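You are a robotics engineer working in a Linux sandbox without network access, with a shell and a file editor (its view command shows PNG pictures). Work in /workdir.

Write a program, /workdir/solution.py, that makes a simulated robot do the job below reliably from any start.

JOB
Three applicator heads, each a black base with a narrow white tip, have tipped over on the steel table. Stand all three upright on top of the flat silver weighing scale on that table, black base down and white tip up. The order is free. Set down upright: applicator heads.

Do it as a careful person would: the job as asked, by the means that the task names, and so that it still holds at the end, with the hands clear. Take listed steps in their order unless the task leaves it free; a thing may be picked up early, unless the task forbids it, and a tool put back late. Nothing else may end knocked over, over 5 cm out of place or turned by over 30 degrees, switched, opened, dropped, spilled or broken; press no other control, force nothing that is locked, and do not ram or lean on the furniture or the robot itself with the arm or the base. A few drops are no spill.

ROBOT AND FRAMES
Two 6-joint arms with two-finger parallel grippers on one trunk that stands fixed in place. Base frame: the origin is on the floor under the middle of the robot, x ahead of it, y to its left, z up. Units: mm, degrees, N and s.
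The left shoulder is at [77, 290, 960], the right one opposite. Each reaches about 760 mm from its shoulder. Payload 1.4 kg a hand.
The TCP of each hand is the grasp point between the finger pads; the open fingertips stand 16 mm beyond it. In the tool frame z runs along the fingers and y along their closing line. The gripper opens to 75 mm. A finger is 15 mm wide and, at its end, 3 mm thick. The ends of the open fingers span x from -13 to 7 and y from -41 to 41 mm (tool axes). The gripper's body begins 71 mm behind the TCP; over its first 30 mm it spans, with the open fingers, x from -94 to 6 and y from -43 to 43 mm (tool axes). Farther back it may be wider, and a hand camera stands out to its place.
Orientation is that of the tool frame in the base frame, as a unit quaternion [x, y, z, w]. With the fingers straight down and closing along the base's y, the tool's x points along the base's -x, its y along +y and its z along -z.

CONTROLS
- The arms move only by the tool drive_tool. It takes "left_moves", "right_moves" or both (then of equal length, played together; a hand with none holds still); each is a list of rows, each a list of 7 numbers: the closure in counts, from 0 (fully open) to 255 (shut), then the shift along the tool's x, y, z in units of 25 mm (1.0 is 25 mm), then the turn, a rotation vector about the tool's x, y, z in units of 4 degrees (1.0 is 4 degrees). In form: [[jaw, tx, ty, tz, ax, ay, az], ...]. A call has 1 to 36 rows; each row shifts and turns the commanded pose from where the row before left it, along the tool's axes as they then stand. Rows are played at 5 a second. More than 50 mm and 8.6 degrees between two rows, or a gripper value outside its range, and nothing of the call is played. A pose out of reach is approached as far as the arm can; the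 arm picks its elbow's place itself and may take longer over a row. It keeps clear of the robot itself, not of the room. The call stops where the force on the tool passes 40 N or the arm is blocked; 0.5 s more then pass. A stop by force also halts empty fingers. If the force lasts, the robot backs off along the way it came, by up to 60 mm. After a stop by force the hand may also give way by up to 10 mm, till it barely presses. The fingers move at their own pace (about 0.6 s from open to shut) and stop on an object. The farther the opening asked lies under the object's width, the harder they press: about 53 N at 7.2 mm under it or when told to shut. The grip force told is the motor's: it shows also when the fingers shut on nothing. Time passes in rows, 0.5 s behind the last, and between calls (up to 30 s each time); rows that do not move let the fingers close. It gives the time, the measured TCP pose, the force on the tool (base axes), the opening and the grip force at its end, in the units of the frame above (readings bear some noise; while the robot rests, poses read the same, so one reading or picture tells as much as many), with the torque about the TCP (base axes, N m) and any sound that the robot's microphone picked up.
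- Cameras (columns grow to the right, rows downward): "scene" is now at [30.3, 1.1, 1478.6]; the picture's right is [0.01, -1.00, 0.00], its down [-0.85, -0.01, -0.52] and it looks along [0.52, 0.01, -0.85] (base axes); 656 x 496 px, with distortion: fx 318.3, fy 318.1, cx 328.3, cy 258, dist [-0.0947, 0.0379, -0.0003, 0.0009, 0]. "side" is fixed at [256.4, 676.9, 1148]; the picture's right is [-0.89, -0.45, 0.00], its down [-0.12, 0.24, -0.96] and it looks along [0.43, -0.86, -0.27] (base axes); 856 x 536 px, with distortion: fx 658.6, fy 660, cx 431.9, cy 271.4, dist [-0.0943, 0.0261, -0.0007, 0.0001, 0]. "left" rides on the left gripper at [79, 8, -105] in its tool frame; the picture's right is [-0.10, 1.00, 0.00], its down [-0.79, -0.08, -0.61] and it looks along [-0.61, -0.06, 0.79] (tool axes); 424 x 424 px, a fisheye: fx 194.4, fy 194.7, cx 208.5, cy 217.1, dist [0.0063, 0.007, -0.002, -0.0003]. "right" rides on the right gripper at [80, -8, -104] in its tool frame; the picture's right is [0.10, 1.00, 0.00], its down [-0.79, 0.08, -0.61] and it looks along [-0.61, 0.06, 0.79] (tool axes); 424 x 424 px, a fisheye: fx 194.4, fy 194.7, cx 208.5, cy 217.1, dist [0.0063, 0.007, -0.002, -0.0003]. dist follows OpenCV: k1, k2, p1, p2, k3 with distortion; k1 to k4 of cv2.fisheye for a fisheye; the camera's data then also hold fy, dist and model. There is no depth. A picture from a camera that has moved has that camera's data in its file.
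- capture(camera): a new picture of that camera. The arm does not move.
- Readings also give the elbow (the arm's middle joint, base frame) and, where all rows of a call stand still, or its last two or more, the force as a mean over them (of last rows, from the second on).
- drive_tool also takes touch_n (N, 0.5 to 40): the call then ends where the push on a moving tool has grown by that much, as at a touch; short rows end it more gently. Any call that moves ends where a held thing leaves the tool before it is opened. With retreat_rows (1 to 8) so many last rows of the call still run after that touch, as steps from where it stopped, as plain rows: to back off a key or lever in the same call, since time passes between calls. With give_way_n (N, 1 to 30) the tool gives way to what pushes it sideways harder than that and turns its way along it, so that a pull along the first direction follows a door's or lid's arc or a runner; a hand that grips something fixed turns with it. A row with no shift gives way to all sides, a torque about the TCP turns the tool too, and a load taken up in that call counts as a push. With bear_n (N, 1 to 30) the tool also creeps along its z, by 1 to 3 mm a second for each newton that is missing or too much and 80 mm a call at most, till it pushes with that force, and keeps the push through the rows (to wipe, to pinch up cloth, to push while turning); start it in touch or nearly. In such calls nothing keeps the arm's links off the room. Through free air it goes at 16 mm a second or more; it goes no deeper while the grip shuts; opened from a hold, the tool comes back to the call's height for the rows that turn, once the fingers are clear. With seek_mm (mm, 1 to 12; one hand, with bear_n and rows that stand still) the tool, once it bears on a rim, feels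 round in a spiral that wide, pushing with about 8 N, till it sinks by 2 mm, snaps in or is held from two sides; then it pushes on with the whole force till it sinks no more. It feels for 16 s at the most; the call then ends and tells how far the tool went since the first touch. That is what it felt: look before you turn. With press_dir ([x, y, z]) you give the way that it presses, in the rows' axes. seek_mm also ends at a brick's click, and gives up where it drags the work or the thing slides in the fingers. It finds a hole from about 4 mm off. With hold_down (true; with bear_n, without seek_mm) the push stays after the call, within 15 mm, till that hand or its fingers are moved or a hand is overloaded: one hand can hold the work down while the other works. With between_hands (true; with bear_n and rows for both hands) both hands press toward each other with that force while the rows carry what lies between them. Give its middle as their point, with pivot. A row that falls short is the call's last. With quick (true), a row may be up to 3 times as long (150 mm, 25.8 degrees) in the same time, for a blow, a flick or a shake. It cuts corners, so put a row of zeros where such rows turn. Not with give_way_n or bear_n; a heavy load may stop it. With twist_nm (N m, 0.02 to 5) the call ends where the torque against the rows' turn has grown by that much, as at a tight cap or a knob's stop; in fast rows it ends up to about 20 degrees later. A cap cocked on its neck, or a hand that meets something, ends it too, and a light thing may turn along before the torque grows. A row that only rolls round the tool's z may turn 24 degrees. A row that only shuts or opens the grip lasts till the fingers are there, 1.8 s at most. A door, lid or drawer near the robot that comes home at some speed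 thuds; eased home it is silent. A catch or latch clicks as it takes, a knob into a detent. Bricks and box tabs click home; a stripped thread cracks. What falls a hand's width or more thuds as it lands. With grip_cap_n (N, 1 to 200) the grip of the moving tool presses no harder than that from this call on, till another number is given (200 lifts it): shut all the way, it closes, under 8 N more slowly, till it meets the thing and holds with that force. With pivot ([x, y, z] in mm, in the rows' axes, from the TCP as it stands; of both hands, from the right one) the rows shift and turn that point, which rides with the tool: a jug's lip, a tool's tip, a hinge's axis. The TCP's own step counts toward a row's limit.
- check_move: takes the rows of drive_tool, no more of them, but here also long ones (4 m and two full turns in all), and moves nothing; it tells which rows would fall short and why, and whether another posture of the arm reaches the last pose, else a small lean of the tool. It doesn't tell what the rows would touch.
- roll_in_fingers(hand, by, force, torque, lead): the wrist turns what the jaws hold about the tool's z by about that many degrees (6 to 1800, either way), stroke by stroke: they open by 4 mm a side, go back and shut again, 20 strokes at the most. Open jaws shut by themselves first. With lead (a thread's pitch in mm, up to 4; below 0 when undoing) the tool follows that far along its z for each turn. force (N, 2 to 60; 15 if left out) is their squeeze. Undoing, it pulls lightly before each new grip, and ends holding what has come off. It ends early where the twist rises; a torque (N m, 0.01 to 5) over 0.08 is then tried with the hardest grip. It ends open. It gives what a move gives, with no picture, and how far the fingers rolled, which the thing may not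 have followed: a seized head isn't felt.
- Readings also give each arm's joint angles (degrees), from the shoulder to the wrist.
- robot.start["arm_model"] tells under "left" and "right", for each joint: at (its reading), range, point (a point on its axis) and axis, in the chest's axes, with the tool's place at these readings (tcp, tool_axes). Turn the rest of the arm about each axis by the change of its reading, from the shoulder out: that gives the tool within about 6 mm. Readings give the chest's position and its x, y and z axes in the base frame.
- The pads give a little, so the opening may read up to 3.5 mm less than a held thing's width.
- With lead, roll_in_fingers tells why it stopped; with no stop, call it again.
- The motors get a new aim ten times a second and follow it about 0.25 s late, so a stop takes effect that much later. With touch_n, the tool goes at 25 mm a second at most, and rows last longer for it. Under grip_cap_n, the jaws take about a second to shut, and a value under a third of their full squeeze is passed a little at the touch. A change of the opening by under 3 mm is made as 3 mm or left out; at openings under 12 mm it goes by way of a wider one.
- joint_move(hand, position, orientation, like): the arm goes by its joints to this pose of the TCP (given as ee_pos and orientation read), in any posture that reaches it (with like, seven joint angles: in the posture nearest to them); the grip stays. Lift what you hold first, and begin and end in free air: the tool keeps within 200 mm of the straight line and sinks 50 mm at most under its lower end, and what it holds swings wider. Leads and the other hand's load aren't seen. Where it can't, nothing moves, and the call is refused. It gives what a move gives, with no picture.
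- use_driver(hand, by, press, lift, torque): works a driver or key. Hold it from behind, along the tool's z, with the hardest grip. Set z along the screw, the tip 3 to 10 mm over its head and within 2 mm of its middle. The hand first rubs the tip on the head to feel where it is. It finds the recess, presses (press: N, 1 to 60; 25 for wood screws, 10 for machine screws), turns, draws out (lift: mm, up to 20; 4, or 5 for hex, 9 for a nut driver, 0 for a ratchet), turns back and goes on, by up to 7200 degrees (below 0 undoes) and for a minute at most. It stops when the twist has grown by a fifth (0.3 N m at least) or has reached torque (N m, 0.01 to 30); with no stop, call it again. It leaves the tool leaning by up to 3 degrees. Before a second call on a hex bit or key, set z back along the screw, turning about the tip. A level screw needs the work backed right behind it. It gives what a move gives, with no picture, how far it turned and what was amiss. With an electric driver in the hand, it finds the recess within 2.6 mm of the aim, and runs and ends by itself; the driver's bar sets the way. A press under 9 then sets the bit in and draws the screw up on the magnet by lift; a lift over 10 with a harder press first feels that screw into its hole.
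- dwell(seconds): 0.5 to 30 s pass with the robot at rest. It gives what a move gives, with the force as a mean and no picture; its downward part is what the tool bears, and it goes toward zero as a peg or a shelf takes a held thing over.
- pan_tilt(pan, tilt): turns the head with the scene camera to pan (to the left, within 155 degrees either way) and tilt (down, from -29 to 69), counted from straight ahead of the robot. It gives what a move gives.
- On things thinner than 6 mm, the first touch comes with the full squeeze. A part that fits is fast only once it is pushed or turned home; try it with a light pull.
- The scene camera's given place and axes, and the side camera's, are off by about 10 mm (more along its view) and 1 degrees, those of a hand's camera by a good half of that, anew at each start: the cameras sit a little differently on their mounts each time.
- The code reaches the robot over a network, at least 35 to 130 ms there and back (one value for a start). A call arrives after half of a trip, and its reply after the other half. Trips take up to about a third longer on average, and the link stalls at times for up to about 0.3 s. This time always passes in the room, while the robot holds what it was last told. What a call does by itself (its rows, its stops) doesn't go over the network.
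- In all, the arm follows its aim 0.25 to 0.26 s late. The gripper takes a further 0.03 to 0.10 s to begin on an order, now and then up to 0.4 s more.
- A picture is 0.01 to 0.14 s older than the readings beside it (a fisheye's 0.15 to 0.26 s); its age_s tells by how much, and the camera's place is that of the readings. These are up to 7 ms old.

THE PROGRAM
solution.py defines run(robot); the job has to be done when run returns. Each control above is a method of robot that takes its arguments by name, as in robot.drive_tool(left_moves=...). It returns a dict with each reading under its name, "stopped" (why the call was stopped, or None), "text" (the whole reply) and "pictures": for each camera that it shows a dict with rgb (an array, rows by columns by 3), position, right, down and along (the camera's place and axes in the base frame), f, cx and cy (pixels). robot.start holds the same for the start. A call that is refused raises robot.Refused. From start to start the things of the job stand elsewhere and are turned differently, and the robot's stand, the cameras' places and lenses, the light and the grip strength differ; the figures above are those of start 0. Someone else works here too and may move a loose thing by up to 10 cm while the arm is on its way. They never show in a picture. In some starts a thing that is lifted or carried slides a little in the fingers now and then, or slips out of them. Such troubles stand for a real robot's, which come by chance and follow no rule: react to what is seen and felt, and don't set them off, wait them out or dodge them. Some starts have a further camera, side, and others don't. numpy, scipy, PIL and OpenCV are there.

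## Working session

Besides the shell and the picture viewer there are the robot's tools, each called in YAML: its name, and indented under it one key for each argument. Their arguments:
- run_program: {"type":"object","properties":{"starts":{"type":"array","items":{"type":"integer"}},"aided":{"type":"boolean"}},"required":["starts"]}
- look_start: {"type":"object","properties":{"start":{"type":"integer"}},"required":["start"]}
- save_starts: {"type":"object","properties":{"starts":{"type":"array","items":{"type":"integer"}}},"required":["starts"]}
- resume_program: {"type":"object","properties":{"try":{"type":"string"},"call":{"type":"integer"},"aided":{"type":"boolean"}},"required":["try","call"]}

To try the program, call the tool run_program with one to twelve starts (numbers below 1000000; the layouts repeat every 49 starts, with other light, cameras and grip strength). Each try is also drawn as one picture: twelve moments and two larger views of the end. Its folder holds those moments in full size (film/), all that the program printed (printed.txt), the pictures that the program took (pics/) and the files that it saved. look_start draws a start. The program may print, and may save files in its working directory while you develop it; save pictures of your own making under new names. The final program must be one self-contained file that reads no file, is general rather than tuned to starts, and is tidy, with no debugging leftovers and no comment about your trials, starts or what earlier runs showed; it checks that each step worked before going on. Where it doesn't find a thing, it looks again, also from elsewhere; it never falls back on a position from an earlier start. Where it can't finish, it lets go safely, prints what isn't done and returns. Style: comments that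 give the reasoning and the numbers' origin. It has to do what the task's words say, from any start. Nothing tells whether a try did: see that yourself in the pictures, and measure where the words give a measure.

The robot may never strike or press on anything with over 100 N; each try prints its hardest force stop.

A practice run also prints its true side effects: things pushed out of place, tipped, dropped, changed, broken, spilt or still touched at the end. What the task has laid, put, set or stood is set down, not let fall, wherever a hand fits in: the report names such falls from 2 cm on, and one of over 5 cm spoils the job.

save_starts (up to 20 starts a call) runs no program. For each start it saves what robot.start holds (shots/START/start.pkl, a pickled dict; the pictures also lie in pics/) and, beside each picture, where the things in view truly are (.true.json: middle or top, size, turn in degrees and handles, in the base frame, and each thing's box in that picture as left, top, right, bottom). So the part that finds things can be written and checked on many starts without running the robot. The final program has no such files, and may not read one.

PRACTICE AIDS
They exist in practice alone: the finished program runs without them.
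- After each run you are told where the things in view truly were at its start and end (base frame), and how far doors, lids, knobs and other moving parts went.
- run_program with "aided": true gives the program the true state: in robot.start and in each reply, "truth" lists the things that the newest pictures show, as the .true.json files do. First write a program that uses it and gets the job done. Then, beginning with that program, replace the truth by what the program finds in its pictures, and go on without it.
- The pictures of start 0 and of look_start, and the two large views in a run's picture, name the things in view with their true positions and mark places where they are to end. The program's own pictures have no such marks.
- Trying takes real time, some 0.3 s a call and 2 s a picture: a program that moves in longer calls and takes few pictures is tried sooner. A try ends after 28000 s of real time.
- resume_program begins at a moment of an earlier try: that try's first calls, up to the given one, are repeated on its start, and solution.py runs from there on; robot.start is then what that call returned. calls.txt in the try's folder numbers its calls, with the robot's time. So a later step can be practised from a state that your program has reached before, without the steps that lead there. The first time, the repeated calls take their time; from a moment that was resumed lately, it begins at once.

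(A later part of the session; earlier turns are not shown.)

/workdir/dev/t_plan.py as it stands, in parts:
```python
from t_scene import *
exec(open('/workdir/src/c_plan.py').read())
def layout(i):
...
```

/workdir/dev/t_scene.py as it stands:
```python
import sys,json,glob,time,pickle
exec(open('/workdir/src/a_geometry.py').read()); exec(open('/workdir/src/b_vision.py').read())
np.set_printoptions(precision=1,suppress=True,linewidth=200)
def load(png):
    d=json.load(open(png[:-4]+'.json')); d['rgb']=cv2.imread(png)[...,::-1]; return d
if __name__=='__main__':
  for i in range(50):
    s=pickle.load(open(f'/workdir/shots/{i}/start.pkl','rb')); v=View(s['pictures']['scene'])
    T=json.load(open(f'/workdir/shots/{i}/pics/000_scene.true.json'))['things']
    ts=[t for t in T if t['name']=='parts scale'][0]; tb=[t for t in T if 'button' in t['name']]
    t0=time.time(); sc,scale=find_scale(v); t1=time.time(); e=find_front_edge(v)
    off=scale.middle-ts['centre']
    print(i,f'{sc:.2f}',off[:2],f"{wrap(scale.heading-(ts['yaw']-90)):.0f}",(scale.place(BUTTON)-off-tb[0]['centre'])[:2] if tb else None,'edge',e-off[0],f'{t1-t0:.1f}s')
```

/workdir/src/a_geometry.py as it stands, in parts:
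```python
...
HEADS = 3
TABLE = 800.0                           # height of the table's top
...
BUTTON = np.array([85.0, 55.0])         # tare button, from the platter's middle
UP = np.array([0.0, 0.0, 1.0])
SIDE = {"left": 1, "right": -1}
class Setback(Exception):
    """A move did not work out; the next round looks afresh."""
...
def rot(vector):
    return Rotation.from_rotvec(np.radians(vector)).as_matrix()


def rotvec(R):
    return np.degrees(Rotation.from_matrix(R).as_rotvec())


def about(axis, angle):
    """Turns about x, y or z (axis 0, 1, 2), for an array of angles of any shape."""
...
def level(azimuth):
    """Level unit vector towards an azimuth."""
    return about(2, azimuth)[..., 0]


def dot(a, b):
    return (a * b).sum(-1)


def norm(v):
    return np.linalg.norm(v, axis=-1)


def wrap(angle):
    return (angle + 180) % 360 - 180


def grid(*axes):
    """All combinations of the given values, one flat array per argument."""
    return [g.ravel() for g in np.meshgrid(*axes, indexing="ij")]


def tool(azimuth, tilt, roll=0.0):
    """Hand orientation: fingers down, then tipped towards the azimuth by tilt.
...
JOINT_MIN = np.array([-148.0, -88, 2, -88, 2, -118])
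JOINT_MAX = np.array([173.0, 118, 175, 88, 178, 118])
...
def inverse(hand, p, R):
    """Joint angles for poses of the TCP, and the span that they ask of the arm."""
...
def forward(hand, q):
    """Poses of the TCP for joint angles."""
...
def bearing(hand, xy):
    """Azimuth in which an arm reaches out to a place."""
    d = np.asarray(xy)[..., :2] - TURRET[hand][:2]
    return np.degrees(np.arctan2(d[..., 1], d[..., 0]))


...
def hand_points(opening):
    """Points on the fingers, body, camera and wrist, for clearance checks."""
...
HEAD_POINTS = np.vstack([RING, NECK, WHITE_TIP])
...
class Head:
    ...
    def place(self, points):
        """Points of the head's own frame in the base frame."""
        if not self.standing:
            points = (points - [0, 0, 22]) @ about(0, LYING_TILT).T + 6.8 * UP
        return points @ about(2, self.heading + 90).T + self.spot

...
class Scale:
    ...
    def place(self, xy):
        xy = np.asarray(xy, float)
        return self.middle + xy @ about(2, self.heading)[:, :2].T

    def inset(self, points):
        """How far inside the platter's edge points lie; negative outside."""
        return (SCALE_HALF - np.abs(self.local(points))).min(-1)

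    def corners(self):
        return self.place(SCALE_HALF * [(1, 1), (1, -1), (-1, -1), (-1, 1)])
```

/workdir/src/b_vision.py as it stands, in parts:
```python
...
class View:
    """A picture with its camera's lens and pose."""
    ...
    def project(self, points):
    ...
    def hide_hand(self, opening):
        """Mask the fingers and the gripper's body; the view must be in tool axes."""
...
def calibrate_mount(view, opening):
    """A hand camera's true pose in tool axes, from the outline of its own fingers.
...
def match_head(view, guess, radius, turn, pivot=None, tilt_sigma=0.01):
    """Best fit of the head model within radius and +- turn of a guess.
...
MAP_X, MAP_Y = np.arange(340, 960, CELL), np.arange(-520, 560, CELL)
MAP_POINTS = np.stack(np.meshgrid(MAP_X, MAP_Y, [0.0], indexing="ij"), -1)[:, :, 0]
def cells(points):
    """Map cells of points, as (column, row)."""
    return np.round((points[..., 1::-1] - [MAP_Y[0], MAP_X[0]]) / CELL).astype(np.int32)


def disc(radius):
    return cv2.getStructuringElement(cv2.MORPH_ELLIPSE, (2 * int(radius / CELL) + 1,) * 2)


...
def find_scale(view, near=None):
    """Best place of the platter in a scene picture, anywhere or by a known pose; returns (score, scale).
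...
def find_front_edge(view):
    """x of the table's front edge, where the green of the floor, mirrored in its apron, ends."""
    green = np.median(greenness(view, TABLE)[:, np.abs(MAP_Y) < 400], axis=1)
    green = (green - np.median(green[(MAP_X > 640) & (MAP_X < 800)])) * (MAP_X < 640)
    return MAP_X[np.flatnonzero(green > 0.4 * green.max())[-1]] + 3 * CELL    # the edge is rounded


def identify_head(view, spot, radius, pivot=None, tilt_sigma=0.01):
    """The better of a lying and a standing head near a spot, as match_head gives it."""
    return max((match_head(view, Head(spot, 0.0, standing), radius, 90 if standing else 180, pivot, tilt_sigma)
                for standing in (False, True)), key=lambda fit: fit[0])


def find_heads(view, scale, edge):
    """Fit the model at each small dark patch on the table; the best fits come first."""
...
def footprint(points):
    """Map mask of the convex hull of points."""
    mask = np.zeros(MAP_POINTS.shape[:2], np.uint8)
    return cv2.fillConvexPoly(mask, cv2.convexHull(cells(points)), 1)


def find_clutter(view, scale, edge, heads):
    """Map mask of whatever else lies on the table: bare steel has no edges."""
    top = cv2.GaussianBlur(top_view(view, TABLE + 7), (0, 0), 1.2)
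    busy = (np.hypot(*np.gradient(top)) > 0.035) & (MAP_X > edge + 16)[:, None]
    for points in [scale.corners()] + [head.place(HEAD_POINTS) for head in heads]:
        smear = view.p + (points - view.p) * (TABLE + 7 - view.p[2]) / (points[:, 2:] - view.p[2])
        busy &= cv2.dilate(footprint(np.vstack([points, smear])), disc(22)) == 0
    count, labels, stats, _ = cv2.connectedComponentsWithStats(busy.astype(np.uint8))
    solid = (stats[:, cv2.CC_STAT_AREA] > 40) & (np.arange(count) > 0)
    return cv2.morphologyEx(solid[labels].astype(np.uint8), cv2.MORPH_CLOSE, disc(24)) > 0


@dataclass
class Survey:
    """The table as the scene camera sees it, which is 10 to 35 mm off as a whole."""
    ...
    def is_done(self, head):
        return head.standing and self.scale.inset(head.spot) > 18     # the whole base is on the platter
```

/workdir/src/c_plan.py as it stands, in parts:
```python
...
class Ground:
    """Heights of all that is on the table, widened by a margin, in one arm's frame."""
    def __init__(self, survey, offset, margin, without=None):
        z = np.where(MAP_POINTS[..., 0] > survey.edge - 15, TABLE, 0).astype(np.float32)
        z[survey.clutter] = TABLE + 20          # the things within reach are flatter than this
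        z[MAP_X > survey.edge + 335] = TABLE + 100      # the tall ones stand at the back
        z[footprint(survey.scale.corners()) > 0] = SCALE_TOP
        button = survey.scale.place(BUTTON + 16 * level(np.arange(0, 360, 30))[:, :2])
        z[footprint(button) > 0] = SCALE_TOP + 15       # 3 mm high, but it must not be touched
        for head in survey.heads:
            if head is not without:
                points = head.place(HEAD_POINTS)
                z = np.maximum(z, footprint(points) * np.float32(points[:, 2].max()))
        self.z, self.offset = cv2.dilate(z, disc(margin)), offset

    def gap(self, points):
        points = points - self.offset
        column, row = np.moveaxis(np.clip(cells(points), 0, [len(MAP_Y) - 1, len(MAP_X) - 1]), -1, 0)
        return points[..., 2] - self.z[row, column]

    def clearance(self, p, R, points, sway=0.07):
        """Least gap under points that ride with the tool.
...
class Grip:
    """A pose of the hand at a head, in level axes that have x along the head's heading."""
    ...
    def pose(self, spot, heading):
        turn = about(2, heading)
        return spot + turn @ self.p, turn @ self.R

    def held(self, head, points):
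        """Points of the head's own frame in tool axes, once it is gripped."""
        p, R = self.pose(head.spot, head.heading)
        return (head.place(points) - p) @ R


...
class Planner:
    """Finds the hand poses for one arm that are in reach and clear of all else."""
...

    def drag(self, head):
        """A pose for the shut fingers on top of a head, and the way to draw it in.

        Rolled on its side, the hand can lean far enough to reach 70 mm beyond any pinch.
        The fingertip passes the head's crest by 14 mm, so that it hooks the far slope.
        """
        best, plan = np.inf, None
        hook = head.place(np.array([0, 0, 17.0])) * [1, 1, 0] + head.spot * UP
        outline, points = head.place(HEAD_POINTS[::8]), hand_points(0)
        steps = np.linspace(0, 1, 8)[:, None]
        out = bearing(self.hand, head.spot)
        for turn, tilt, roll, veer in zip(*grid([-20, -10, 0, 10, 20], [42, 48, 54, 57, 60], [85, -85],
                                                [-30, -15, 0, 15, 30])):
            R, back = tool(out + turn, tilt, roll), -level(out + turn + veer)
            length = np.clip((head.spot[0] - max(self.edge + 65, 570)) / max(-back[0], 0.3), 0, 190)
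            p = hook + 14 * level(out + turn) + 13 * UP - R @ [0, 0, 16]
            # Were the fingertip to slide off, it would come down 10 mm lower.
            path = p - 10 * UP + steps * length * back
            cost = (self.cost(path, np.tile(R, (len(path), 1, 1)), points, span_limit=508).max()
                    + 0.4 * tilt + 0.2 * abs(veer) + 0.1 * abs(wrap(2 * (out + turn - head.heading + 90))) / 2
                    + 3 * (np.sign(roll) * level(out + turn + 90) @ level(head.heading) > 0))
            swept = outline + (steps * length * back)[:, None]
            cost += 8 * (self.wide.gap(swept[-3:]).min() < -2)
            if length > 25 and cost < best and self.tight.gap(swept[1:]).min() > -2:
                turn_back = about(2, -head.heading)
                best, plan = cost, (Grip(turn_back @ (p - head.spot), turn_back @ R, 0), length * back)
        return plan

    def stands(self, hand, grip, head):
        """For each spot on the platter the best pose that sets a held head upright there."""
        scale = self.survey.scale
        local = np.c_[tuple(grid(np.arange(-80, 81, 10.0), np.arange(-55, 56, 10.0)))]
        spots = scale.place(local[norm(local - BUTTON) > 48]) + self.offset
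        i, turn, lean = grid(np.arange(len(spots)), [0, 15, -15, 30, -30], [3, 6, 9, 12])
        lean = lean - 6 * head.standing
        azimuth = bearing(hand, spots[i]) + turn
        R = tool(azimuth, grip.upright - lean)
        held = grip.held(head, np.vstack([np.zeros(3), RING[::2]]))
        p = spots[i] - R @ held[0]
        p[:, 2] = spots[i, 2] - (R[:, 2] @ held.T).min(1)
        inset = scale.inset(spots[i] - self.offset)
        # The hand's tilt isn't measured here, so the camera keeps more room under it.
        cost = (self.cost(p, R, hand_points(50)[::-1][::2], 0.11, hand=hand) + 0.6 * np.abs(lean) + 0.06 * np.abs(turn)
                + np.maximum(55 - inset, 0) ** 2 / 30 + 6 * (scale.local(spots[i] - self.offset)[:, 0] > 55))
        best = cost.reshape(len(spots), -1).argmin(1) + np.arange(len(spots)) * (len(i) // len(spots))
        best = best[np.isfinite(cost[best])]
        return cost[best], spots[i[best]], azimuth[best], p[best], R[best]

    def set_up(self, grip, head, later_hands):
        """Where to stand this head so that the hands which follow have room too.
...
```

```bash
cd /workdir/src && python3 - <<'E'
s=open('c_plan.py').read()
a=s.index('    def drag(self, head):'); b=s.index('    def stands(')
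s=s[:a]+'''    def drag(self, head):
        """A pose for the shut fingers on top of a head, and the way to draw it in; or None.

        Rolled on its side, the hand can lean far enough to reach 100 mm beyond a good pinch.
        The fingertip passes the head's crest by 14 mm, so that it hooks the far slope.
        """
        turn, tilt, roll, veer, end = grid(np.arange(-60, 61, 10), [42, 48, 54, 57, 60], [85, -85],
                                           [-24, -12, 0, 12, 24], max(self.edge + 60, 565) + np.array([-12, 0, 25]))
        azimuth = bearing(self.hand, head.spot) + turn
        back = -level(azimuth + veer)
        length = np.minimum((head.spot[0] - end) / np.maximum(-back[:, 0], 0.3), 200)
        way = length[:, None] * back
        R = tool(azimuth, tilt, roll)
        p = head.spot - 5 * level(head.heading) + 14 * level(azimuth) + 13 * UP - R @ [0, 0, 16]
        cost = (0.4 * tilt + 0.25 * np.abs(veer) + 0.05 * np.abs(wrap(2 * (azimuth - head.heading + 90)))
                + 0.03 * length + 0.1 * np.abs(head.spot[0] + way[:, 0] - max(self.edge + 60, 565))
                + 3 * (dot(R[..., 0], level(head.heading)) > 0))     # the straight edge belongs at the base
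        cost[length < 25] = np.inf
        outline, hand_cost = head.place(HEAD_POINTS[::8]), np.zeros(len(cost))
        for f in np.linspace(0, 1, 7):
            ok = np.isfinite(cost + hand_cost)
            # Were the fingertip to slide off, it would come down 10 mm lower.
            here = self.cost(p[ok] + f * way[ok] - 10 * UP, R[ok], hand_points(0), span_limit=508)
            blocked = (self.tight.gap(outline + f * way[ok, None]).min(1) < -2) & (f > 0)
            hand_cost[ok] = np.maximum(hand_cost[ok], np.where(blocked, np.inf, here))
        # Fingers must fit round it afterwards.
        halo = head.spot + 32 * level(np.arange(0, 360, 30))
        cost += hand_cost + 10 * (self.wide.gap(halo + way[:, None]).min(1) < -2)
        i, undo = cost.argmin(), about(2, -head.heading)
        return (Grip(undo @ (p[i] - head.spot), undo @ R[i], 0), way[i]) if np.isfinite(cost[i]) else None

'''+s[b:]
open('c_plan.py','w').write(s)
E
cat > d_arm.py <<'E'
# -------------------------------------------------------------------- motion

# Friction holds each joint back by about this much, which comes to +-10 mm at the fingers.
FRICTION = np.array([0.15, 0.9, 0.7, 0.55, 0.4, 0.33])
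GRIP_N = 15     # ample for so light a thing, and too little to flick it away


class Arm:
    """One arm with its hand camera. Poses are those read, but for the tilt found by looking."""

    def __init__(self, robot, hand):
        self.robot, self.hand = robot, hand
        self.skew = np.eye(3)       # true orientation = skew @ orientation read
        self.read(robot.start)
        self.aim = self.p, self.R   # rows are steps from the pose last commanded
        self.jaw = 0.0
        self.lead_up, self.lead_down = FRICTION.copy(), -FRICTION
        picture = robot.start["pictures"].get(hand) or self.capture()
        self.mount = calibrate_mount(View(picture).moved(self.R.T, -self.R.T @ self.p), self.opening)

    def read(self, reply):
        self.p = np.array(reply[self.hand + "_ee_pos"], float)
        self.R_read = Rotation.from_quat(reply[self.hand + "_orientation"]).as_matrix()
        self.q = inverse(self.hand, self.p, self.R_read)[0]
        self.opening = reply[self.hand + "_grip_width"]

    @property
    def R(self):
        return self.skew @ self.R_read

    def joints(self, p, R):
        return np.clip(inverse(self.hand, p, self.skew.T @ R)[0], JOINT_MIN + 2, JOINT_MAX - 2)

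    def capture(self):
        return self.robot.capture(camera=self.hand)["pictures"][self.hand]

    def view(self):
        view = View(self.capture())
        view.p, view.R = self.mount.p, self.mount.R
        view.hide_hand(self.opening)
        return view.moved(self.R, self.p)

    def play(self, poses):
        """Command a list of poses, a row each; steps over the limit for a row are split."""
        rows, aims = [], []
        p0, R0 = self.aim
        for p1, R1 in poses:
            turn = rotvec(R0.T @ R1)
            n = int(max(norm(p1 - p0) / 48, norm(turn) / 8.4)) + 1
            shift, step = (p1 - p0) / n, rot(turn / n)
            for _ in range(n):
                rows.append([self.jaw, *map(float, R0.T @ shift / 25), *map(float, turn / n / 4)])
                p0, R0 = p0 + shift, R0 @ step
                aims.append((p0, R0))
        for i in range(0, len(rows), 36):
            reply = self.robot.drive_tool(**{self.hand + "_moves": rows[i:i + 36]}, grip_cap_n=GRIP_N)
            self.read(reply)
            self.aim = aims[i:i + 36][-1]
            if reply["stopped"]:
                self.aim = self.p, self.R_read
                raise Setback(f"the {self.hand} arm stopped: {reply['stopped']}")

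    def follow(self, path, step, learn=True):
        """Play a finely sampled joint path at up to step mm a row, easing in and out.

        Each joint is commanded ahead of its path by its friction. After a move in free
        air that lead is set to what the joint did lag.
        """
        p, R = forward(self.hand, path)
        turns = norm(rotvec(np.swapaxes(R[:-1], 1, 2) @ R[1:]))
        rows = np.r_[0, np.cumsum(np.maximum(norm(np.diff(p, axis=0)) / step, turns / 7) + 1e-9)]
        t = np.linspace(0, 1, int(1.4 * rows[-1]) + 3)
        t = (0.35 * t + 0.65 * (1 - np.cos(np.pi * t)) / 2) * rows[-1]
        path = np.stack([np.interp(t, rows, joint) for joint in path.T], 1)
        lead = inverse(self.hand, *self.aim)[0] - self.q
        aims = []
        for q, dq in zip(path[1:], np.diff(path, axis=0)):
            lead = lead + np.minimum(np.abs(dq) / 0.08, 1) * (np.where(dq > 0, self.lead_up, self.lead_down) - lead)
            aims.append(forward(self.hand, q + lead))
        self.play(aims + aims[-1:])
        if learn:
            lag, last = np.clip(path[-1] + lead - self.q, -2.5, 2.5), path[-1] - path[-min(len(path), 5)]
            self.lead_up += 0.6 * (last > 0.4) * (lag - self.lead_up)
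            self.lead_down += 0.6 * (last < -0.4) * (lag - self.lead_down)

    def line(self, p, R, step=10, learn=True, start=None):
        """Go straight to a pose, from where the hand is or, in touch, from the last goal."""
        p0, R0 = (self.p, self.R) if start is None else (start, R)
        f = np.linspace(0, 1, 20)[:, None]
        self.follow(self.joints(p0 + f * (p - p0), rot(f * rotvec(R @ R0.T)) @ R0), step, learn)

    def travel(self, p, R, ground, load=None):
        """Swing by the joints to a pose, no higher than is needed to pass 18 mm over all things."""
        points = hand_points(max(self.opening, 75 * (1 - self.jaw / 255)))
        points = points if load is None else np.vstack([points, load])
        f = np.linspace(0, 1, 80)
        way, axes = forward(self.hand, self.q + f[:, None] * (self.joints(p, R) - self.q))
        axes = self.skew @ axes
        ends = way[[0, -1]]
        way[:, 2] = np.interp(f, [0, 1], ends[:, 2])
        z = way[:, 2] + np.maximum(18 - ground.clearance(way, axes, points), 0)
        z = (z - 250 * np.abs(f - f[:, None])).max(1)       # ramps instead of steps
        way[:, 2] = np.minimum(np.maximum.accumulate(z), np.maximum.accumulate(z[::-1])[::-1])
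        path = self.joints(np.vstack([ends[0], way, ends[1]]), axes[np.r_[0, :len(f), -1]])
        self.follow(path, 40 if load is None else 25)

    def set_jaw(self, opening):
        """The opening for the rows to come."""
        self.jaw = 255 * (1 - opening / 75)

    def grip(self, opening):
        """Shut (which takes a second under the cap on the force) or open, and stay in place."""
        self.set_jaw(opening)
        self.play([self.aim] * (4 if opening else 7))

    def ease(self):
        """Stop pressing: aimed at where it is, the arm is held there by its friction."""
        self.play([(self.p, self.R_read)] * 2)

    def touch_down(self, p, R, above, below):
        """Lower in small steps past a pose till the hand lags; True if it met something.

        The arm gives by 3 mm a newton, so this presses with 3 N at most.
        """
        goal = p + above * UP
        self.line(goal, R)
        lag = min(self.p[2] - goal[2], 2)
        while goal[2] > p[2] - below:
            self.line(goal - 4 * UP, R, 5, learn=False, start=goal)
            goal = goal - 4 * UP
            if self.p[2] - goal[2] > lag + 5:
                self.ease()
                return True
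        return False


E
cat > e_job.py <<'E'
# ------------------------------------------------------------------- the job

class Job:
    def __init__(self, robot):
        self.robot = robot
        self.arms = {hand: Arm(robot, hand) for hand in SIDE}
        self.offsets = {}       # for each arm: where it finds a thing, less where the scene camera does
        self.survey = None
        self.attempts = []      # (spot, move); one that worked took the head away from that spot
        self.put_back = None    # the hand's pose where it took what it holds

    def offset(self, arm):
        return self.offsets.get(arm.hand, next(iter(self.offsets.values()), np.zeros(3)))

    def ground(self, arm, without=None):
        """The map for swings, with 18 mm to spare for the arm's lag."""
        return Ground(self.survey, self.offset(arm), 18, without)

    def tried(self, head, move=None):
        return sum(norm(spot - head.spot) < 25 and move in (None, made) for spot, made in self.attempts)

    # Looking

    def scene_view(self):
        return View(self.robot.capture(camera="scene")["pictures"]["scene"])

    def park(self, arm):
        """Hand up and out to the side, clear of the table and of the scene camera's view."""
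        p, R = np.array([300.0, 430.0 * SIDE[arm.hand], 970.0]), tool(20 * SIDE[arm.hand], 20)
        arm.skew = np.eye(3)
        arm.set_jaw(75)
        if self.survey:
            arm.travel(p, R, self.ground(arm))
        else:
            arm.line(p, R, 40)

    def take_survey(self):
        """Find scale and heads; where one is missing, look again with the head turned."""
        for pan, tilt in ((0, 48), (15, 52), (-15, 44)):
            if pan or not self.survey or self.panned:
                self.robot.pan_tilt(pan=pan, tilt=tilt)
            self.panned = pan != 0
            view = self.scene_view()
            score, scale = find_scale(view)
            if score > 0.66:        # in clear view it scores over 0.8, and other places under 0.6
                edge = find_front_edge(view)
                heads = find_heads(view, scale, edge)
                self.survey = Survey(scale, edge, find_clutter(view, scale, edge, heads), heads)
                if len(heads) == HEADS:
                    return

    def look_at(self, arm, head, radius=15):
        """Measure a head, and the hand's tilt, from close by."""
        score, head, tilt = match_head(arm.view(), head, radius, 15, arm.p, 2.0)
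        if score < 0.55:
            raise Setback("the head is not where it was")
        arm.skew = tilt @ arm.skew
        return head

    def go_to_look(self, arm, spot):
        """Put the hand short of a spot and beside it, so that both cameras see it."""
        p = spot + [-55, 95 * SIDE[arm.hand], 80]
        poses = [tool(bearing(arm.hand, p), tilt) for tilt in range(25, 56, 5)]
        R = next((R for R in poses if inverse(arm.hand, p, R)[1] < 495), poses[-1])
        arm.travel(p, R, self.ground(arm))

    def inspect(self, arm, seen):
        """Measure a surveyed head in the arm's frame, and with it the two frames' offset."""
        self.go_to_look(arm, seen.spot + self.offset(arm))
        radius = 24 if arm.hand in self.offsets else 48
        score, head, tilt = identify_head(arm.view(), seen.spot + self.offset(arm), radius, arm.p, 2.5)
        if score < 0.6:
            raise Setback("the hand camera does not find the head")
        arm.skew = tilt @ arm.skew
        # The offset holds only if nobody has moved the head since the survey.
        view = self.scene_view()
        if match_head(view, seen, 6, 0)[0] > 0.7:
            if head.standing == seen.standing:
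                self.offsets[arm.hand] = head.spot - seen.spot
        elif self.tried(seen, "look") < 2:
            raise Setback("the head has been moved")
        self.update_scale(view)
        return head

    def update_scale(self, view):
        """Follow the scale if someone has moved it; True if so. Part of it may be hidden."""
        stay = find_scale(view, self.survey.scale)[0]
        score, scale = find_scale(view)
        moved = score > max(stay + 0.08, 0.6)
        if moved:
            self.survey.scale = scale
        return moved

    # Moves

    def come_down(self, arm, head, grip, ground, height):
        """Bring the hand to a height over its pose at a head, looking and correcting on the way."""
        arm.set_jaw(grip.opening)
        p, R = grip.pose(head.spot, head.heading)
        arm.travel(p + 50 * UP, R, ground)
        for attempt in range(7):
            head = self.look_at(arm, head, 15 if attempt else 24)
            p, R = grip.pose(head.spot, head.heading)
            reached = forward(arm.hand, arm.joints(p, R))
            if norm(reached[0] - p) > 3:
                raise Setback("the head is out of reach that way")
            miss = arm.p - p
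            # Shutting centres the head along the closing line; across it the pads are narrow.
            across = np.cross(R[:, 1], UP)
            off = max(abs(dot(miss, across)) / 2.5, abs(dot(miss, np.cross(across, UP))) / 4) / (1 + attempt / 8)
            if off < 1 and miss[2] < height + 2.5:
                return head
            if miss[2] < 12:        # fingertips on the table would stick: hop
                arm.line(arm.p + 10 * UP, R)
            if miss[2] > 35 or off > 2:
                arm.line(p + max(22, height) * UP, R)
            else:
                arm.line(p + (height + 7) * UP, R)
                arm.line(p + (height - 1) * UP, R, 5, learn=False)
        raise Setback("the fingers do not get into place")

    def pick(self, arm, head, grip, ground):
        """Take a head and lift it just off the table."""
        head = self.come_down(arm, head, grip, ground, 0)
        arm.grip(0)
        self.put_back = arm.p, arm.R
        self.check_grip(arm, grip)
        arm.line(arm.p + 18 * UP, arm.R)
        self.check_grip(arm, grip)
        return head

    def check_grip(self, arm, grip):
        """The pads give by up to 3.5 mm, and the neck is 3 mm slimmer than the ring."""
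        if not grip.width - 6.5 < arm.opening < grip.width + 4:
            raise Setback(f"the head is not in the fingers as it should be (opening {arm.opening:.0f} mm)")

    def let_go(self, arm):
        """Open by 10 mm a side and draw the fingers back and up."""
        arm.grip(min(arm.opening + 20, 75))
        self.put_back = None
        arm.line(arm.p + 45 * UP - 30 * arm.R[:, 2], arm.R, 14)

    def stand_up(self, arm, head, grip, seen, later_hands):
        ground, skew = self.ground(arm, seen), arm.skew

        def plan():
            found = Planner(arm.hand, self.survey, self.offset(arm), seen).set_up(grip, head, later_hands)
            if not found:
                raise Setback("no free spot on the scale is in reach")
            return found

        plan()
        head = self.pick(arm, head, grip, ground)
        arm.skew = skew     # the arm reaches out over the scale much as it did to inspect
        load = grip.held(head, HEAD_POINTS[::8])
        self.update_scale(self.scene_view())
        for _ in range(3):
            spot, azimuth, p, R = plan()
            arm.travel(p + 24 * UP - 35 * level(azimuth), R, self.ground(arm, seen), load)
            self.check_grip(arm, grip)
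            if self.update_scale(self.scene_view()):
                continue
            arm.line(p + 24 * UP, R)
            # The table lies 18 mm lower, so no touch by 14 means that the scale isn't there.
            if not arm.touch_down(p, R, 12, 14):
                raise Setback("the scale is not under the head")
            self.check_grip(arm, grip)
            self.let_go(arm)
            score, stood, _ = identify_head(arm.view(), spot, 21, arm.p, 2.5)
            if score < 0.55 or not stood.standing:
                raise Setback("the head was not seen to stay upright")
            return
        raise Setback("the scale keeps moving")

    def fetch(self, arm, head, grip, goal, seen):
        ground = self.ground(arm, seen)
        head = self.pick(arm, head, grip, ground)
        p, R = grip.pose(goal.spot, goal.heading)
        arm.travel(p + 20 * UP, R, ground, grip.held(head, HEAD_POINTS[::8]))
        self.check_grip(arm, grip)
        arm.touch_down(p, R, 8, 14)
        self.let_go(arm)

    def drag(self, arm, head, grip, way, seen):
        head = self.come_down(arm, head, grip, self.ground(arm, seen), 20)
        p, R = grip.pose(head.spot, head.heading)
        pressed = p - 15 * UP       # about 5 N; and if the finger misses, it just meets the table
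        arm.line(pressed, R, 6, learn=False)
        arm.line(pressed + way, R, 9, learn=False, start=pressed)
        arm.line(p + way + 45 * UP, R, 14, start=pressed + way)

    def advance(self, arm, seen, later_hands):
        """Make the one move that takes a head farthest; one that failed twice here comes last."""
        self.attempts.append((seen.spot, "look"))
        head = self.inspect(arm, seen)
        planner = Planner(arm.hand, self.survey, self.offset(arm), seen)
        moves = ["stand"] if head.standing else ["stand", "fetch", "drag"]
        for move in sorted(moves, key=lambda move: self.tried(seen, move) // 2):
            plan = getattr(planner, move)(head)
            if plan:
                self.attempts.append((seen.spot, move))
                if move == "stand":
                    return self.stand_up(arm, head, plan, seen, later_hands)
                return getattr(self, move)(arm, head, *plan, seen)
        raise Setback("this arm has no way to move the head")

    def recover(self, arm):
        """Set down whatever is still held where it was taken, and get the fingers clear."""
        if self.put_back and arm.opening > 12:
            p, R = self.put_back
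            if norm(arm.p - p) > 3:
                if norm(arm.p - p) > 25:
                    arm.travel(p + 28 * UP, R, self.ground(arm), np.array([[0, 0, 25.0]]))
                arm.touch_down(p, R, 20, 14)
            self.let_go(arm)
        else:
            arm.line(arm.p + 35 * UP, arm.R)
        self.put_back = None

    def hand_for(self, head):
        """The arm on the head's side; the other one gets a turn if that keeps failing."""
        left = head.spot[1] > 30
        if abs(head.spot[1]) < 150 and self.tried(head, "look") % 6 >= 4:
            left = not left
        return "left" if left else "right"

    def work(self):
        for arm in self.arms.values():
            self.park(arm)
        for _ in range(30):
            self.take_survey()
            if not self.survey:
                return
            todo = [head for head in self.survey.heads
                    if not self.survey.is_done(head) and self.tried(head, "look") < 8]
            if not todo:
                return
            # The nearer head of a side goes first: the hand passes over its place to the farther.
            todo.sort(key=lambda head: (self.tried(head, "look") // 4, head.spot[1] > 30, head.spot[0]))
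            arm = self.arms[self.hand_for(todo[0])]
            try:
                self.advance(arm, todo[0], [self.hand_for(head) for head in todo[1:]])
            except Setback as setback:
                print(f"Setback: {setback}.")
                self.recover(arm)
            self.park(arm)


def run(robot):
    job = Job(robot)
    job.work()
    done = sum(map(job.survey.is_done, job.survey.heads)) if job.survey else 0
    print(f"{done} of {HEADS} heads stand on the scale.")
E
cat > z_debug.py <<'E'


# ---- development logging
import pickle as _pk, time as _time
np.set_printoptions(precision=1, suppress=True, linewidth=220)
_S = dict(t=0, truth=None, snaps=[], n=0)
def _truth():
    return [(t['centre'], t['yaw'], t['tilt']) for t in _S['truth'] or [] if t['name'] == 'applicator head']
class _Robot:
    def __init__(s, robot): s._r = robot; s.start = robot.start
    def __getattr__(s, name):
        f = getattr(s._r, name)
        def call(**kw):
            r = f(**kw); _S['n'] += 1
            _S['t'] = r.get('t', _S['t'])
            if r.get('pictures'): _S['truth'] = r.get('truth')
            if r.get('stopped'): print('   STOP', r['text'])
            _S['last'] = r
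            return r
        return call
def _log(*a): print(f"[{_S['n']:3d} {_S['t']:5.0f}]", *a)
def _h(h): return f"{h.spot} h{wrap(h.heading):.0f}{' STANDING' if h.standing else ''}"
def _wrap(owner, name, after=None, before=None):
    f = getattr(owner, name) if owner else globals()[name]
    def g(*a, **k):
        if before: before(*a, **k)
        r = f(*a, **k)
        if after: after(r, *a, **k)
        return r
    setattr(owner, name, g) if owner else globals().__setitem__(name, g)
def _moved(r, s, p, R, *a, **k):
    _log('     err', s.p - p, rotvec(s.R @ R.T), 'at', s.p, f'D{inverse(s.hand, s.p, s.R_read)[1]:.0f} w{s.opening:.1f}', 'F', np.array(_S['last'][s.hand + '_contact_force']))
_wrap(Arm, 'line', _moved); _wrap(Arm, 'travel', _moved)
_wrap(Arm, 'grip', lambda r, s, w: _log('   grip', w, '->', s.opening))
_wrap(Arm, 'touch_down', lambda r, s, p, *a: _log('   touch', r, s.p - p))
def _view(r, s):
    _S['snaps'].append(dict(n=_S['n'], hand=s.hand, cam=(r.p, r.R), p=s.p, R=s.R, w=s.opening, mount=(s.mount.p, s.mount.R), truth=_S['truth'], fits=[]))
_wrap(Arm, 'view', _view)
def _fit(r, view, guess, *a):
    if view.fisheye:
        _S['snaps'][-1]['fits'].append((r[0], r[1].spot, r[1].heading, r[1].standing, r[2], guess.spot, guess.heading))
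        _pk.dump(_S['snaps'], open('snaps.pkl', 'wb'))
        _log(f'   fit {r[0]:.2f}', _h(r[1]), 'd', r[1].spot - guess.spot, 'tilt', rotvec(r[2])[:2], _truth() or '')
_wrap(None, 'match_head', _fit)
_wrap(None, 'find_scale', lambda r, view, near=None: _log(f"   scale{' near' if near else ''} {r[0]:.2f}", r[1].middle[:2], f'{wrap(r[1].heading):.0f}'))
_wrap(Job, 'take_survey', lambda r, s: s.survey and _log('SURVEY edge', s.survey.edge, [_h(h) for h in s.survey.heads], _truth() or ''))
_wrap(Job, 'inspect', lambda r, s, arm, seen: _log('  inspected', arm.hand, _h(r), 'offset', s.offset(arm), 'skew', rotvec(arm.skew)))
def _g(g): return f"w{g.width} tilt{np.degrees(np.arccos(-g.R[2, 2])):.0f} cost{g.cost:.0f}"
_wrap(Job, 'stand_up', before=lambda s, arm, h, g, *a: _log('STAND', arm.hand, _g(g)))
_wrap(Job, 'fetch', before=lambda s, arm, h, g, goal, *a: _log('FETCH', arm.hand, _g(g), '->', _h(goal)))
_wrap(Job, 'drag', before=lambda s, arm, h, g, way, *a: _log('DRAG', arm.hand, _g(g), way))
_wrap(Job, 'come_down', lambda r, s, arm, h, g, *a: _log('  in place, miss', arm.p - g.pose(r.spot, r.heading)[0], 'skew', rotvec(arm.skew)))
_wrap(Planner, 'set_up', lambda r, s, *a: r and _log('  spot', r[0], f'az{r[1]:.0f} tilt{np.degrees(np.arccos(-r[3][2, 2])):.0f} inset{s.survey.scale.inset(r[0] - s.offset):.0f}'))
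_run = run
def run(robot):
    _run(_Robot(robot))
    _log('end')
E
cat > build.sh <<'E'
#!/bin/sh
cd /workdir/src
if [ "$1" = final ]; then cat a_geometry.py b_vision.py c_plan.py d_arm.py e_job.py > ../solution.py
else cat a_geometry.py b_vision.py c_plan.py d_arm.py e_job.py z_debug.py > ../solution.py; fi
python3 -m py_compile ../solution.py && rm -rf ../__pycache__
E
chmod +x build.sh; ./build.sh; cd ../dev; python3 t_plan.py > /tmp/plans.txt; grep -c drag /tmp/plans.txt; grep -c fetch /tmp/plans.txt; grep -B8 "NO " /tmp/plans.txt | head -60; python3 t_plan.py 42 14
cat > t4.py <<'E'
from t_scene import *
ims=[]
for f in ['004_start0/pics/005','006_start14/pics/005','006_start14/pics/068']:
    v=View(load(f'/workdir/runs/{f}_scene.png')); sc,scale=find_scale(v); e=find_front_edge(v); H=find_heads(v,scale,e); c=find_clutter(v,scale,e,H)
    uv=v.project(MAP_POINTS+807*UP).astype(np.float32); a=cv2.remap(v.rgb[...,::-1].copy(),uv,None,cv2.INTER_LINEAR); a[c,2]=200
    cv2.polylines(a,[cells(scale.corners())],True,(0,255,0)); a[int((e-MAP_X[0])/2),:]=(255,0,0); ims.append(a[::-1,::-1])
cv2.imwrite('/tmp/m.png',np.hstack(ims))
E
python3 t4.py
```

```text
60
80
== 42 [632.  75.] -96.0
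   right drag [650. -82.] tilt42 D453 roll91 [-54.   -9.8]
   right fetch [596.  -91.8] 43.7 tilt30 D479 roll21 -> [576. -80.] -90.0 tilt30 D466 roll23
   right stand [576. -80.] 0 tilt35 D497 roll102 -> [644.8  53.5] az16 inset70 tilt58 D485 roll10
   right drag [750. -82.] tilt60 D494 roll89 [-154.   -20.4]
   right fetch [ 596.  -102.4] 30.6 tilt40 D502 roll-59 -> [ 576. -170.] 130.0 tilt40 D499 roll79
   right stand [ 576. -170.] 0 tilt35 D461 roll-105 -> [592.   28.9] az32 inset50 tilt61 D411 roll-0
   left drag [680. 238.] tilt42 D452 roll-82 [-84.    8.4]
   left fetch [596.  246.4] 43.7 tilt25 D466 roll5 -> [600. 335.] -110.0 tilt25 D467 roll-23
   left stand [600. 335.] 0 tilt35 D476 roll-102 -> [612.4 127.3] az-17 inset60 tilt61 D364 roll0
   0.8s
== 14 [661.  99.] 8.0
   right drag [650. -82.] tilt42 D453 roll91 [-54.   -9.8]
   right fetch [596.  -91.8] 43.7 tilt30 D479 roll21 -> [576. -65.] -90.0 tilt30 D472 roll24
   right stand [576. -65.] 0 tilt35 D498 roll104 -> [656.   62.9] az16 inset50 tilt58 D499 roll10
   right drag [750. -82.] tilt60 D494 roll96 [-154.     6.6]
   right fetch [596.  -75.4] 43.7 tilt34 D470 roll22 -> [576. -65.] -90.0 tilt34 D457 roll24
   right stand [576. -65.] 0 tilt35 D498 roll104 -> [597.9  44.7] az33 inset40 tilt61 D424 roll0
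   left drag [680. 238.] tilt42 D464 roll-73 [-84.   -6.3]
   left fetch [596.  231.7] 43.7 tilt25 D468 roll7 -> [600. 320.] -110.0 tilt25 D465 roll-22
   left stand [600. 320.] 0 tilt35 D480 roll-100 -> [616.5 128.1] az-17 inset50 tilt61 D368 roll0
   0.8s
```

View /tmp/m.png

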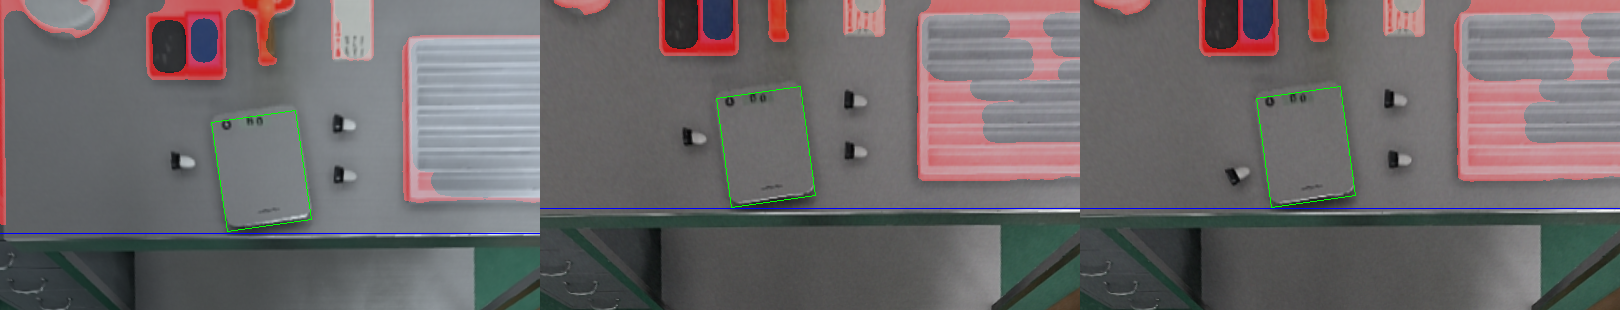

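```bash
cd /workdir/src && python3 - <<'E'
s=open('b_vision.py').read()
a=s.index('    busy = (np.hypot'); b=s.index('@dataclass\nclass Survey')
s=s[:a]+'''    busy = (np.hypot(*np.gradient(top)) > 0.03) & (np.abs(MAP_Y) < 450)
    busy[(MAP_X < edge + 16) | (MAP_X > edge + BACK_ROW)] = False
    for points in [scale.corners()] + [head.place(HEAD_POINTS) for head in heads]:
        smear = view.p + (points - view.p) * (TABLE + 7 - view.p[2]) / (points[:, 2:] - view.p[2])
        busy &= cv2.dilate(footprint(np.vstack([points, smear])), disc(22)) == 0
    clutter = np.zeros(busy.shape, np.uint8)
    for patch in cv2.findContours(busy.astype(np.uint8), cv2.RETR_EXTERNAL, cv2.CHAIN_APPROX_SIMPLE)[0]:
        if cv2.contourArea(patch) > 40:
            cv2.fillConvexPoly(clutter, cv2.convexHull(patch), 1)
    return clutter > 0


'''+s[b:]
open('b_vision.py','w').write(s)
s=open('a_geometry.py').read()
s=s.replace('UP = np.array','BACK_ROW = 335.0                        # from the front edge; the tall things stand behind this\nUP = np.array')
open('a_geometry.py','w').write(s)
s=open('c_plan.py').read()
s=s.replace("survey.edge + 335] = TABLE + 100      # the tall ones stand at the back","survey.edge + BACK_ROW] = TABLE + 100")
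open('c_plan.py','w').write(s)
E
./build.sh; cd ../dev; python3 t4.py; python3 - <<'E'
exec(open('/workdir/src/a_geometry.py').read())
print(inverse('left',np.array([300.,430,970]),tool(20,20)))
import pickle
for i in range(0,50,4):
    s=pickle.load(open(f'/workdir/shots/{i}/start.pkl','rb')); print(s['left_ee_pos'],s['left_orientation'],s['right_ee_pos'],s['right_orientation'])
E
```

```text
(array([-28.92833211,  -8.47675874, 114.5409123 ,  54.15928615,
        86.95724406,  -8.39780661]), np.float64(329.29165702720127))
[300.8, 140.9, 981.8] [0.002, 1.0, -0.004, -0.002] [300.3, -142.2, 981.7] [-0.002, 1.0, 0.005, -0.001]
[306.8, 134.0, 983.3] [0.001, 1.0, -0.005, 0.007] [249.2, -478.7, 979.8] [0.001, 1.0, -0.007, -0.001]
[317.0, 108.2, 981.3] [-0.001, 1.0, 0.003, 0.002] [330.8, -214.0, 981.8] [0.0, 1.0, 0.004, 0.001]
[297.0, 153.8, 981.3] [0.002, 1.0, 0.002, 0.003] [289.2, -163.8, 1011.4] [-0.002, 1.0, 0.002, -0.003]
[252.2, 101.7, 1028.9] [0.001, 1.0, -0.006, 0.0] [303.6, -136.8, 981.6] [0.001, 1.0, 0.003, 0.0]
[255.0, 95.8, 1014.8] [0.002, 1.0, 0.002, -0.002] [292.5, -161.4, 981.4] [0.001, 1.0, 0.003, 0.001]
[309.8, 122.7, 982.2] [0.002, 1.0, -0.005, 0.002] [258.4, -462.9, 977.5] [-0.001, 1.0, -0.001, -0.007]
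[302.2, 138.8, 1010.5] [0.002, 1.0, -0.004, 0.0] [249.4, -106.9, 1025.3] [-0.002, 1.0, 0.004, -0.002]
[296.5, 150.2, 981.7] [0.002, 1.0, -0.003, -0.001] [309.2, -124.6, 979.8] [0.001, 1.0, 0.003, 0.0]
[256.6, 89.8, 1003.5] [0.002, 1.0, -0.004, -0.001] [295.4, -155.6, 981.0] [0.001, 1.0, 0.004, 0.0]
[263.1, 69.1, 981.9] [0.002, 1.0, -0.005, -0.001] [336.2, -206.4, 981.6] [-0.001, 1.0, 0.003, 0.002]
[298.4, 151.0, 981.5] [0.001, 1.0, 0.001, 0.003] [307.8, -131.7, 981.7] [-0.001, 1.0, -0.001, 0.004]
[300.1, 143.7, 1015.5] [0.001, 1.0, -0.005, 0.0] [299.9, -141.7, 981.2] [-0.003, 1.0, 0.001, -0.004]
```

run_program:
  starts: [0]
  aided: true

```text
start 0: the program ran to its end; ended at 1137 s after 670 calls; force stops 0; side effects: none; picture: runs/007_start0/film.png
truly, at the start (base frame, mm): applicator head middle [600.0, -132.0, 807.0], turned 0.0 degrees; parts scale middle [613.0, 34.0, 809.0], turned 98.0 degrees; applicator head middle [630.0, 188.0, 807.0], turned 0.0 degrees; applicator head middle [700.0, -132.0, 807.0], turned 0.0 degrees; parts scale tare button middle [690.0, 101.0, 819.0], slid to -0.0 (shut 0.0, open 2.0)
truly, at the end (base frame, mm): applicator head middle [533.0, -99.0, 807.0], turned -7.0 degrees; parts scale middle [613.0, 36.0, 809.0], turned 97.0 degrees; applicator head middle [573.0, 285.0, 807.0], turned -21.0 degrees; applicator head middle [540.0, -180.0, 807.0], turned -142.0 degrees; empty tray middle [706.0, -480.0, 807.0], turned -90.0 degrees
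truly, parts that move: parts scale tare button slides from 0 (shut) to 2 (open) mm: -0 at the start, -0 to -0 on the way, -0 at the end; spray bottle trigger turns from 0 (shut) to 20 (open) degrees: -0 at the start, -0 to -0 on the way, -0 at the end
 -0.6 -0.1] at [492.5 -62.9 904. ] D510 w56.9 F [ 3.1 -1.8 -0.3]
[659  1108]      err [-4.3  0.1 -3. ] [-0.5  1.3  0.2] at [295.7 430.1 967. ] D329 w74.9 F [3.7 0.3 1.2]
[660  1108]    scale 0.97 [619.   37.8] 6
[660  1108] SURVEY edge 492.0 ['[ 545.9 -183.   800. ] h131', '[ 538.5 -100.   800. ] h-95', '[576.5 289.8 800. ] h-110'] [([533.0, -99.0, 807.0], -7.0, 99), ([573.0, 285.0, 807.0], -21.0, 99), ([540.0, -180.0, 807.0], -142.0, 99)]
[661  1116]      err [-0.2 -0.6 -0.7] [0.1 0.3 0.3] at [494.  -24.1 899.4] D494 w74.9 F [-4.3  4.4 -0.3]
[662  1116]    fit 0.15 [515.5 -85.4 834.2] h75 d [-33.8  33.1  14. ] tilt [ 0.9 -0. ] [([533.0, -99.0, 807.0], -7.0, 99), ([573.0, 285.0, 807.0], -21.0, 99), ([540.0, -180.0, 807.0], -142.0, 99)]
[662  1116]    fit 0.12 [ 570.4 -128.8  823.7] h-73 STANDING d [ 21.2 -10.4   3.6] tilt [0.3 0.4] [([533.0, -99.0, 807.0], -7.0, 99), ([573.0, 285.0, 807.0], -21.0, 99), ([540.0, -180.0, 807.0], -142.0, 99)]
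Setback: the hand camera does not find the head.
[663  1119]      err [0.  0.5 0.1] [-0.  -0.1 -0.1] at [494.  -23.6 934.5] D507 w74.9 F [-6.3  5.8 -2.4]
[664  1124]      err [-0.4 -1.9 -0.4] [-0.4  0.5 -0.2] at [299.6 428.1 969.6] D330 w74.9 F [2.6 0.6 0.4]
[665  1124]    scale 0.96 [619.   37.8] 6
[665  1124] SURVEY edge 492.0 ['[ 545.9 -182.9  800. ] h131', '[ 538.5 -100.   800. ] h-95', '[576.4 289.8 800. ] h-110'] [([533.0, -99.0, 807.0], -7.0, 99), ([573.0, 285.0, 807.0], -21.0, 99), ([540.0, -180.0, 807.0], -142.0, 99)]
[666  1130]      err [-0.7  0.6 -1.5] [-0.3  0.4 -0.1] at [ 484.3 -186.8  877.4] D392 w74.9 F [-4.3 -0.9  0.2]
[667  1130]    fit 0.72 [541.9 -90.9 799.6] h-96 d [2.  1.5 0.7] tilt [-0.2 -2. ] [([533.0, -99.0, 807.0], -7.0, 99), ([573.0, 285.0, 807.0], -21.0, 99), ([540.0, -180.0, 807.0], -142.0, 99)]
[667  1130]    fit 0.40 [542.5 -60.3 796.5] h-37 STANDING d [ 2.5 32.1 -2.4] tilt [0.7 2.4] [([533.0, -99.0, 807.0], -7.0, 99), ([573.0, 285.0, 807.0], -21.0, 99), ([540.0, -180.0, 807.0], -142.0, 99)]
[668  1130]    scale near 0.96 [619.   37.8] 7
[668  1130]    scale 0.97 [618.8  37. ] 7
[668  1130]   inspected right [541.9 -90.9 799.6] h-96 offset [ 3.4  9.1 -0.4] skew [-0.2 -2.   0. ]
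Setback: this arm has no way to move the head.
[669  1133]      err [-1.6 -0.1 -8.3] [-0.2  1.  -0.1] at [ 482.7 -186.9  904.1] D406 w74.9 F [ 0.5 -1.2 -1.5]
[670  1137]      err [-0.4  0.5  3.8] [-0.2 -0.7 -0. ] at [ 299.6 -429.5  973.8] D330 w74.9 F [ 2.7 -1.   0.9]
0 of 3 heads stand on the scale.
[670  1137] end
```

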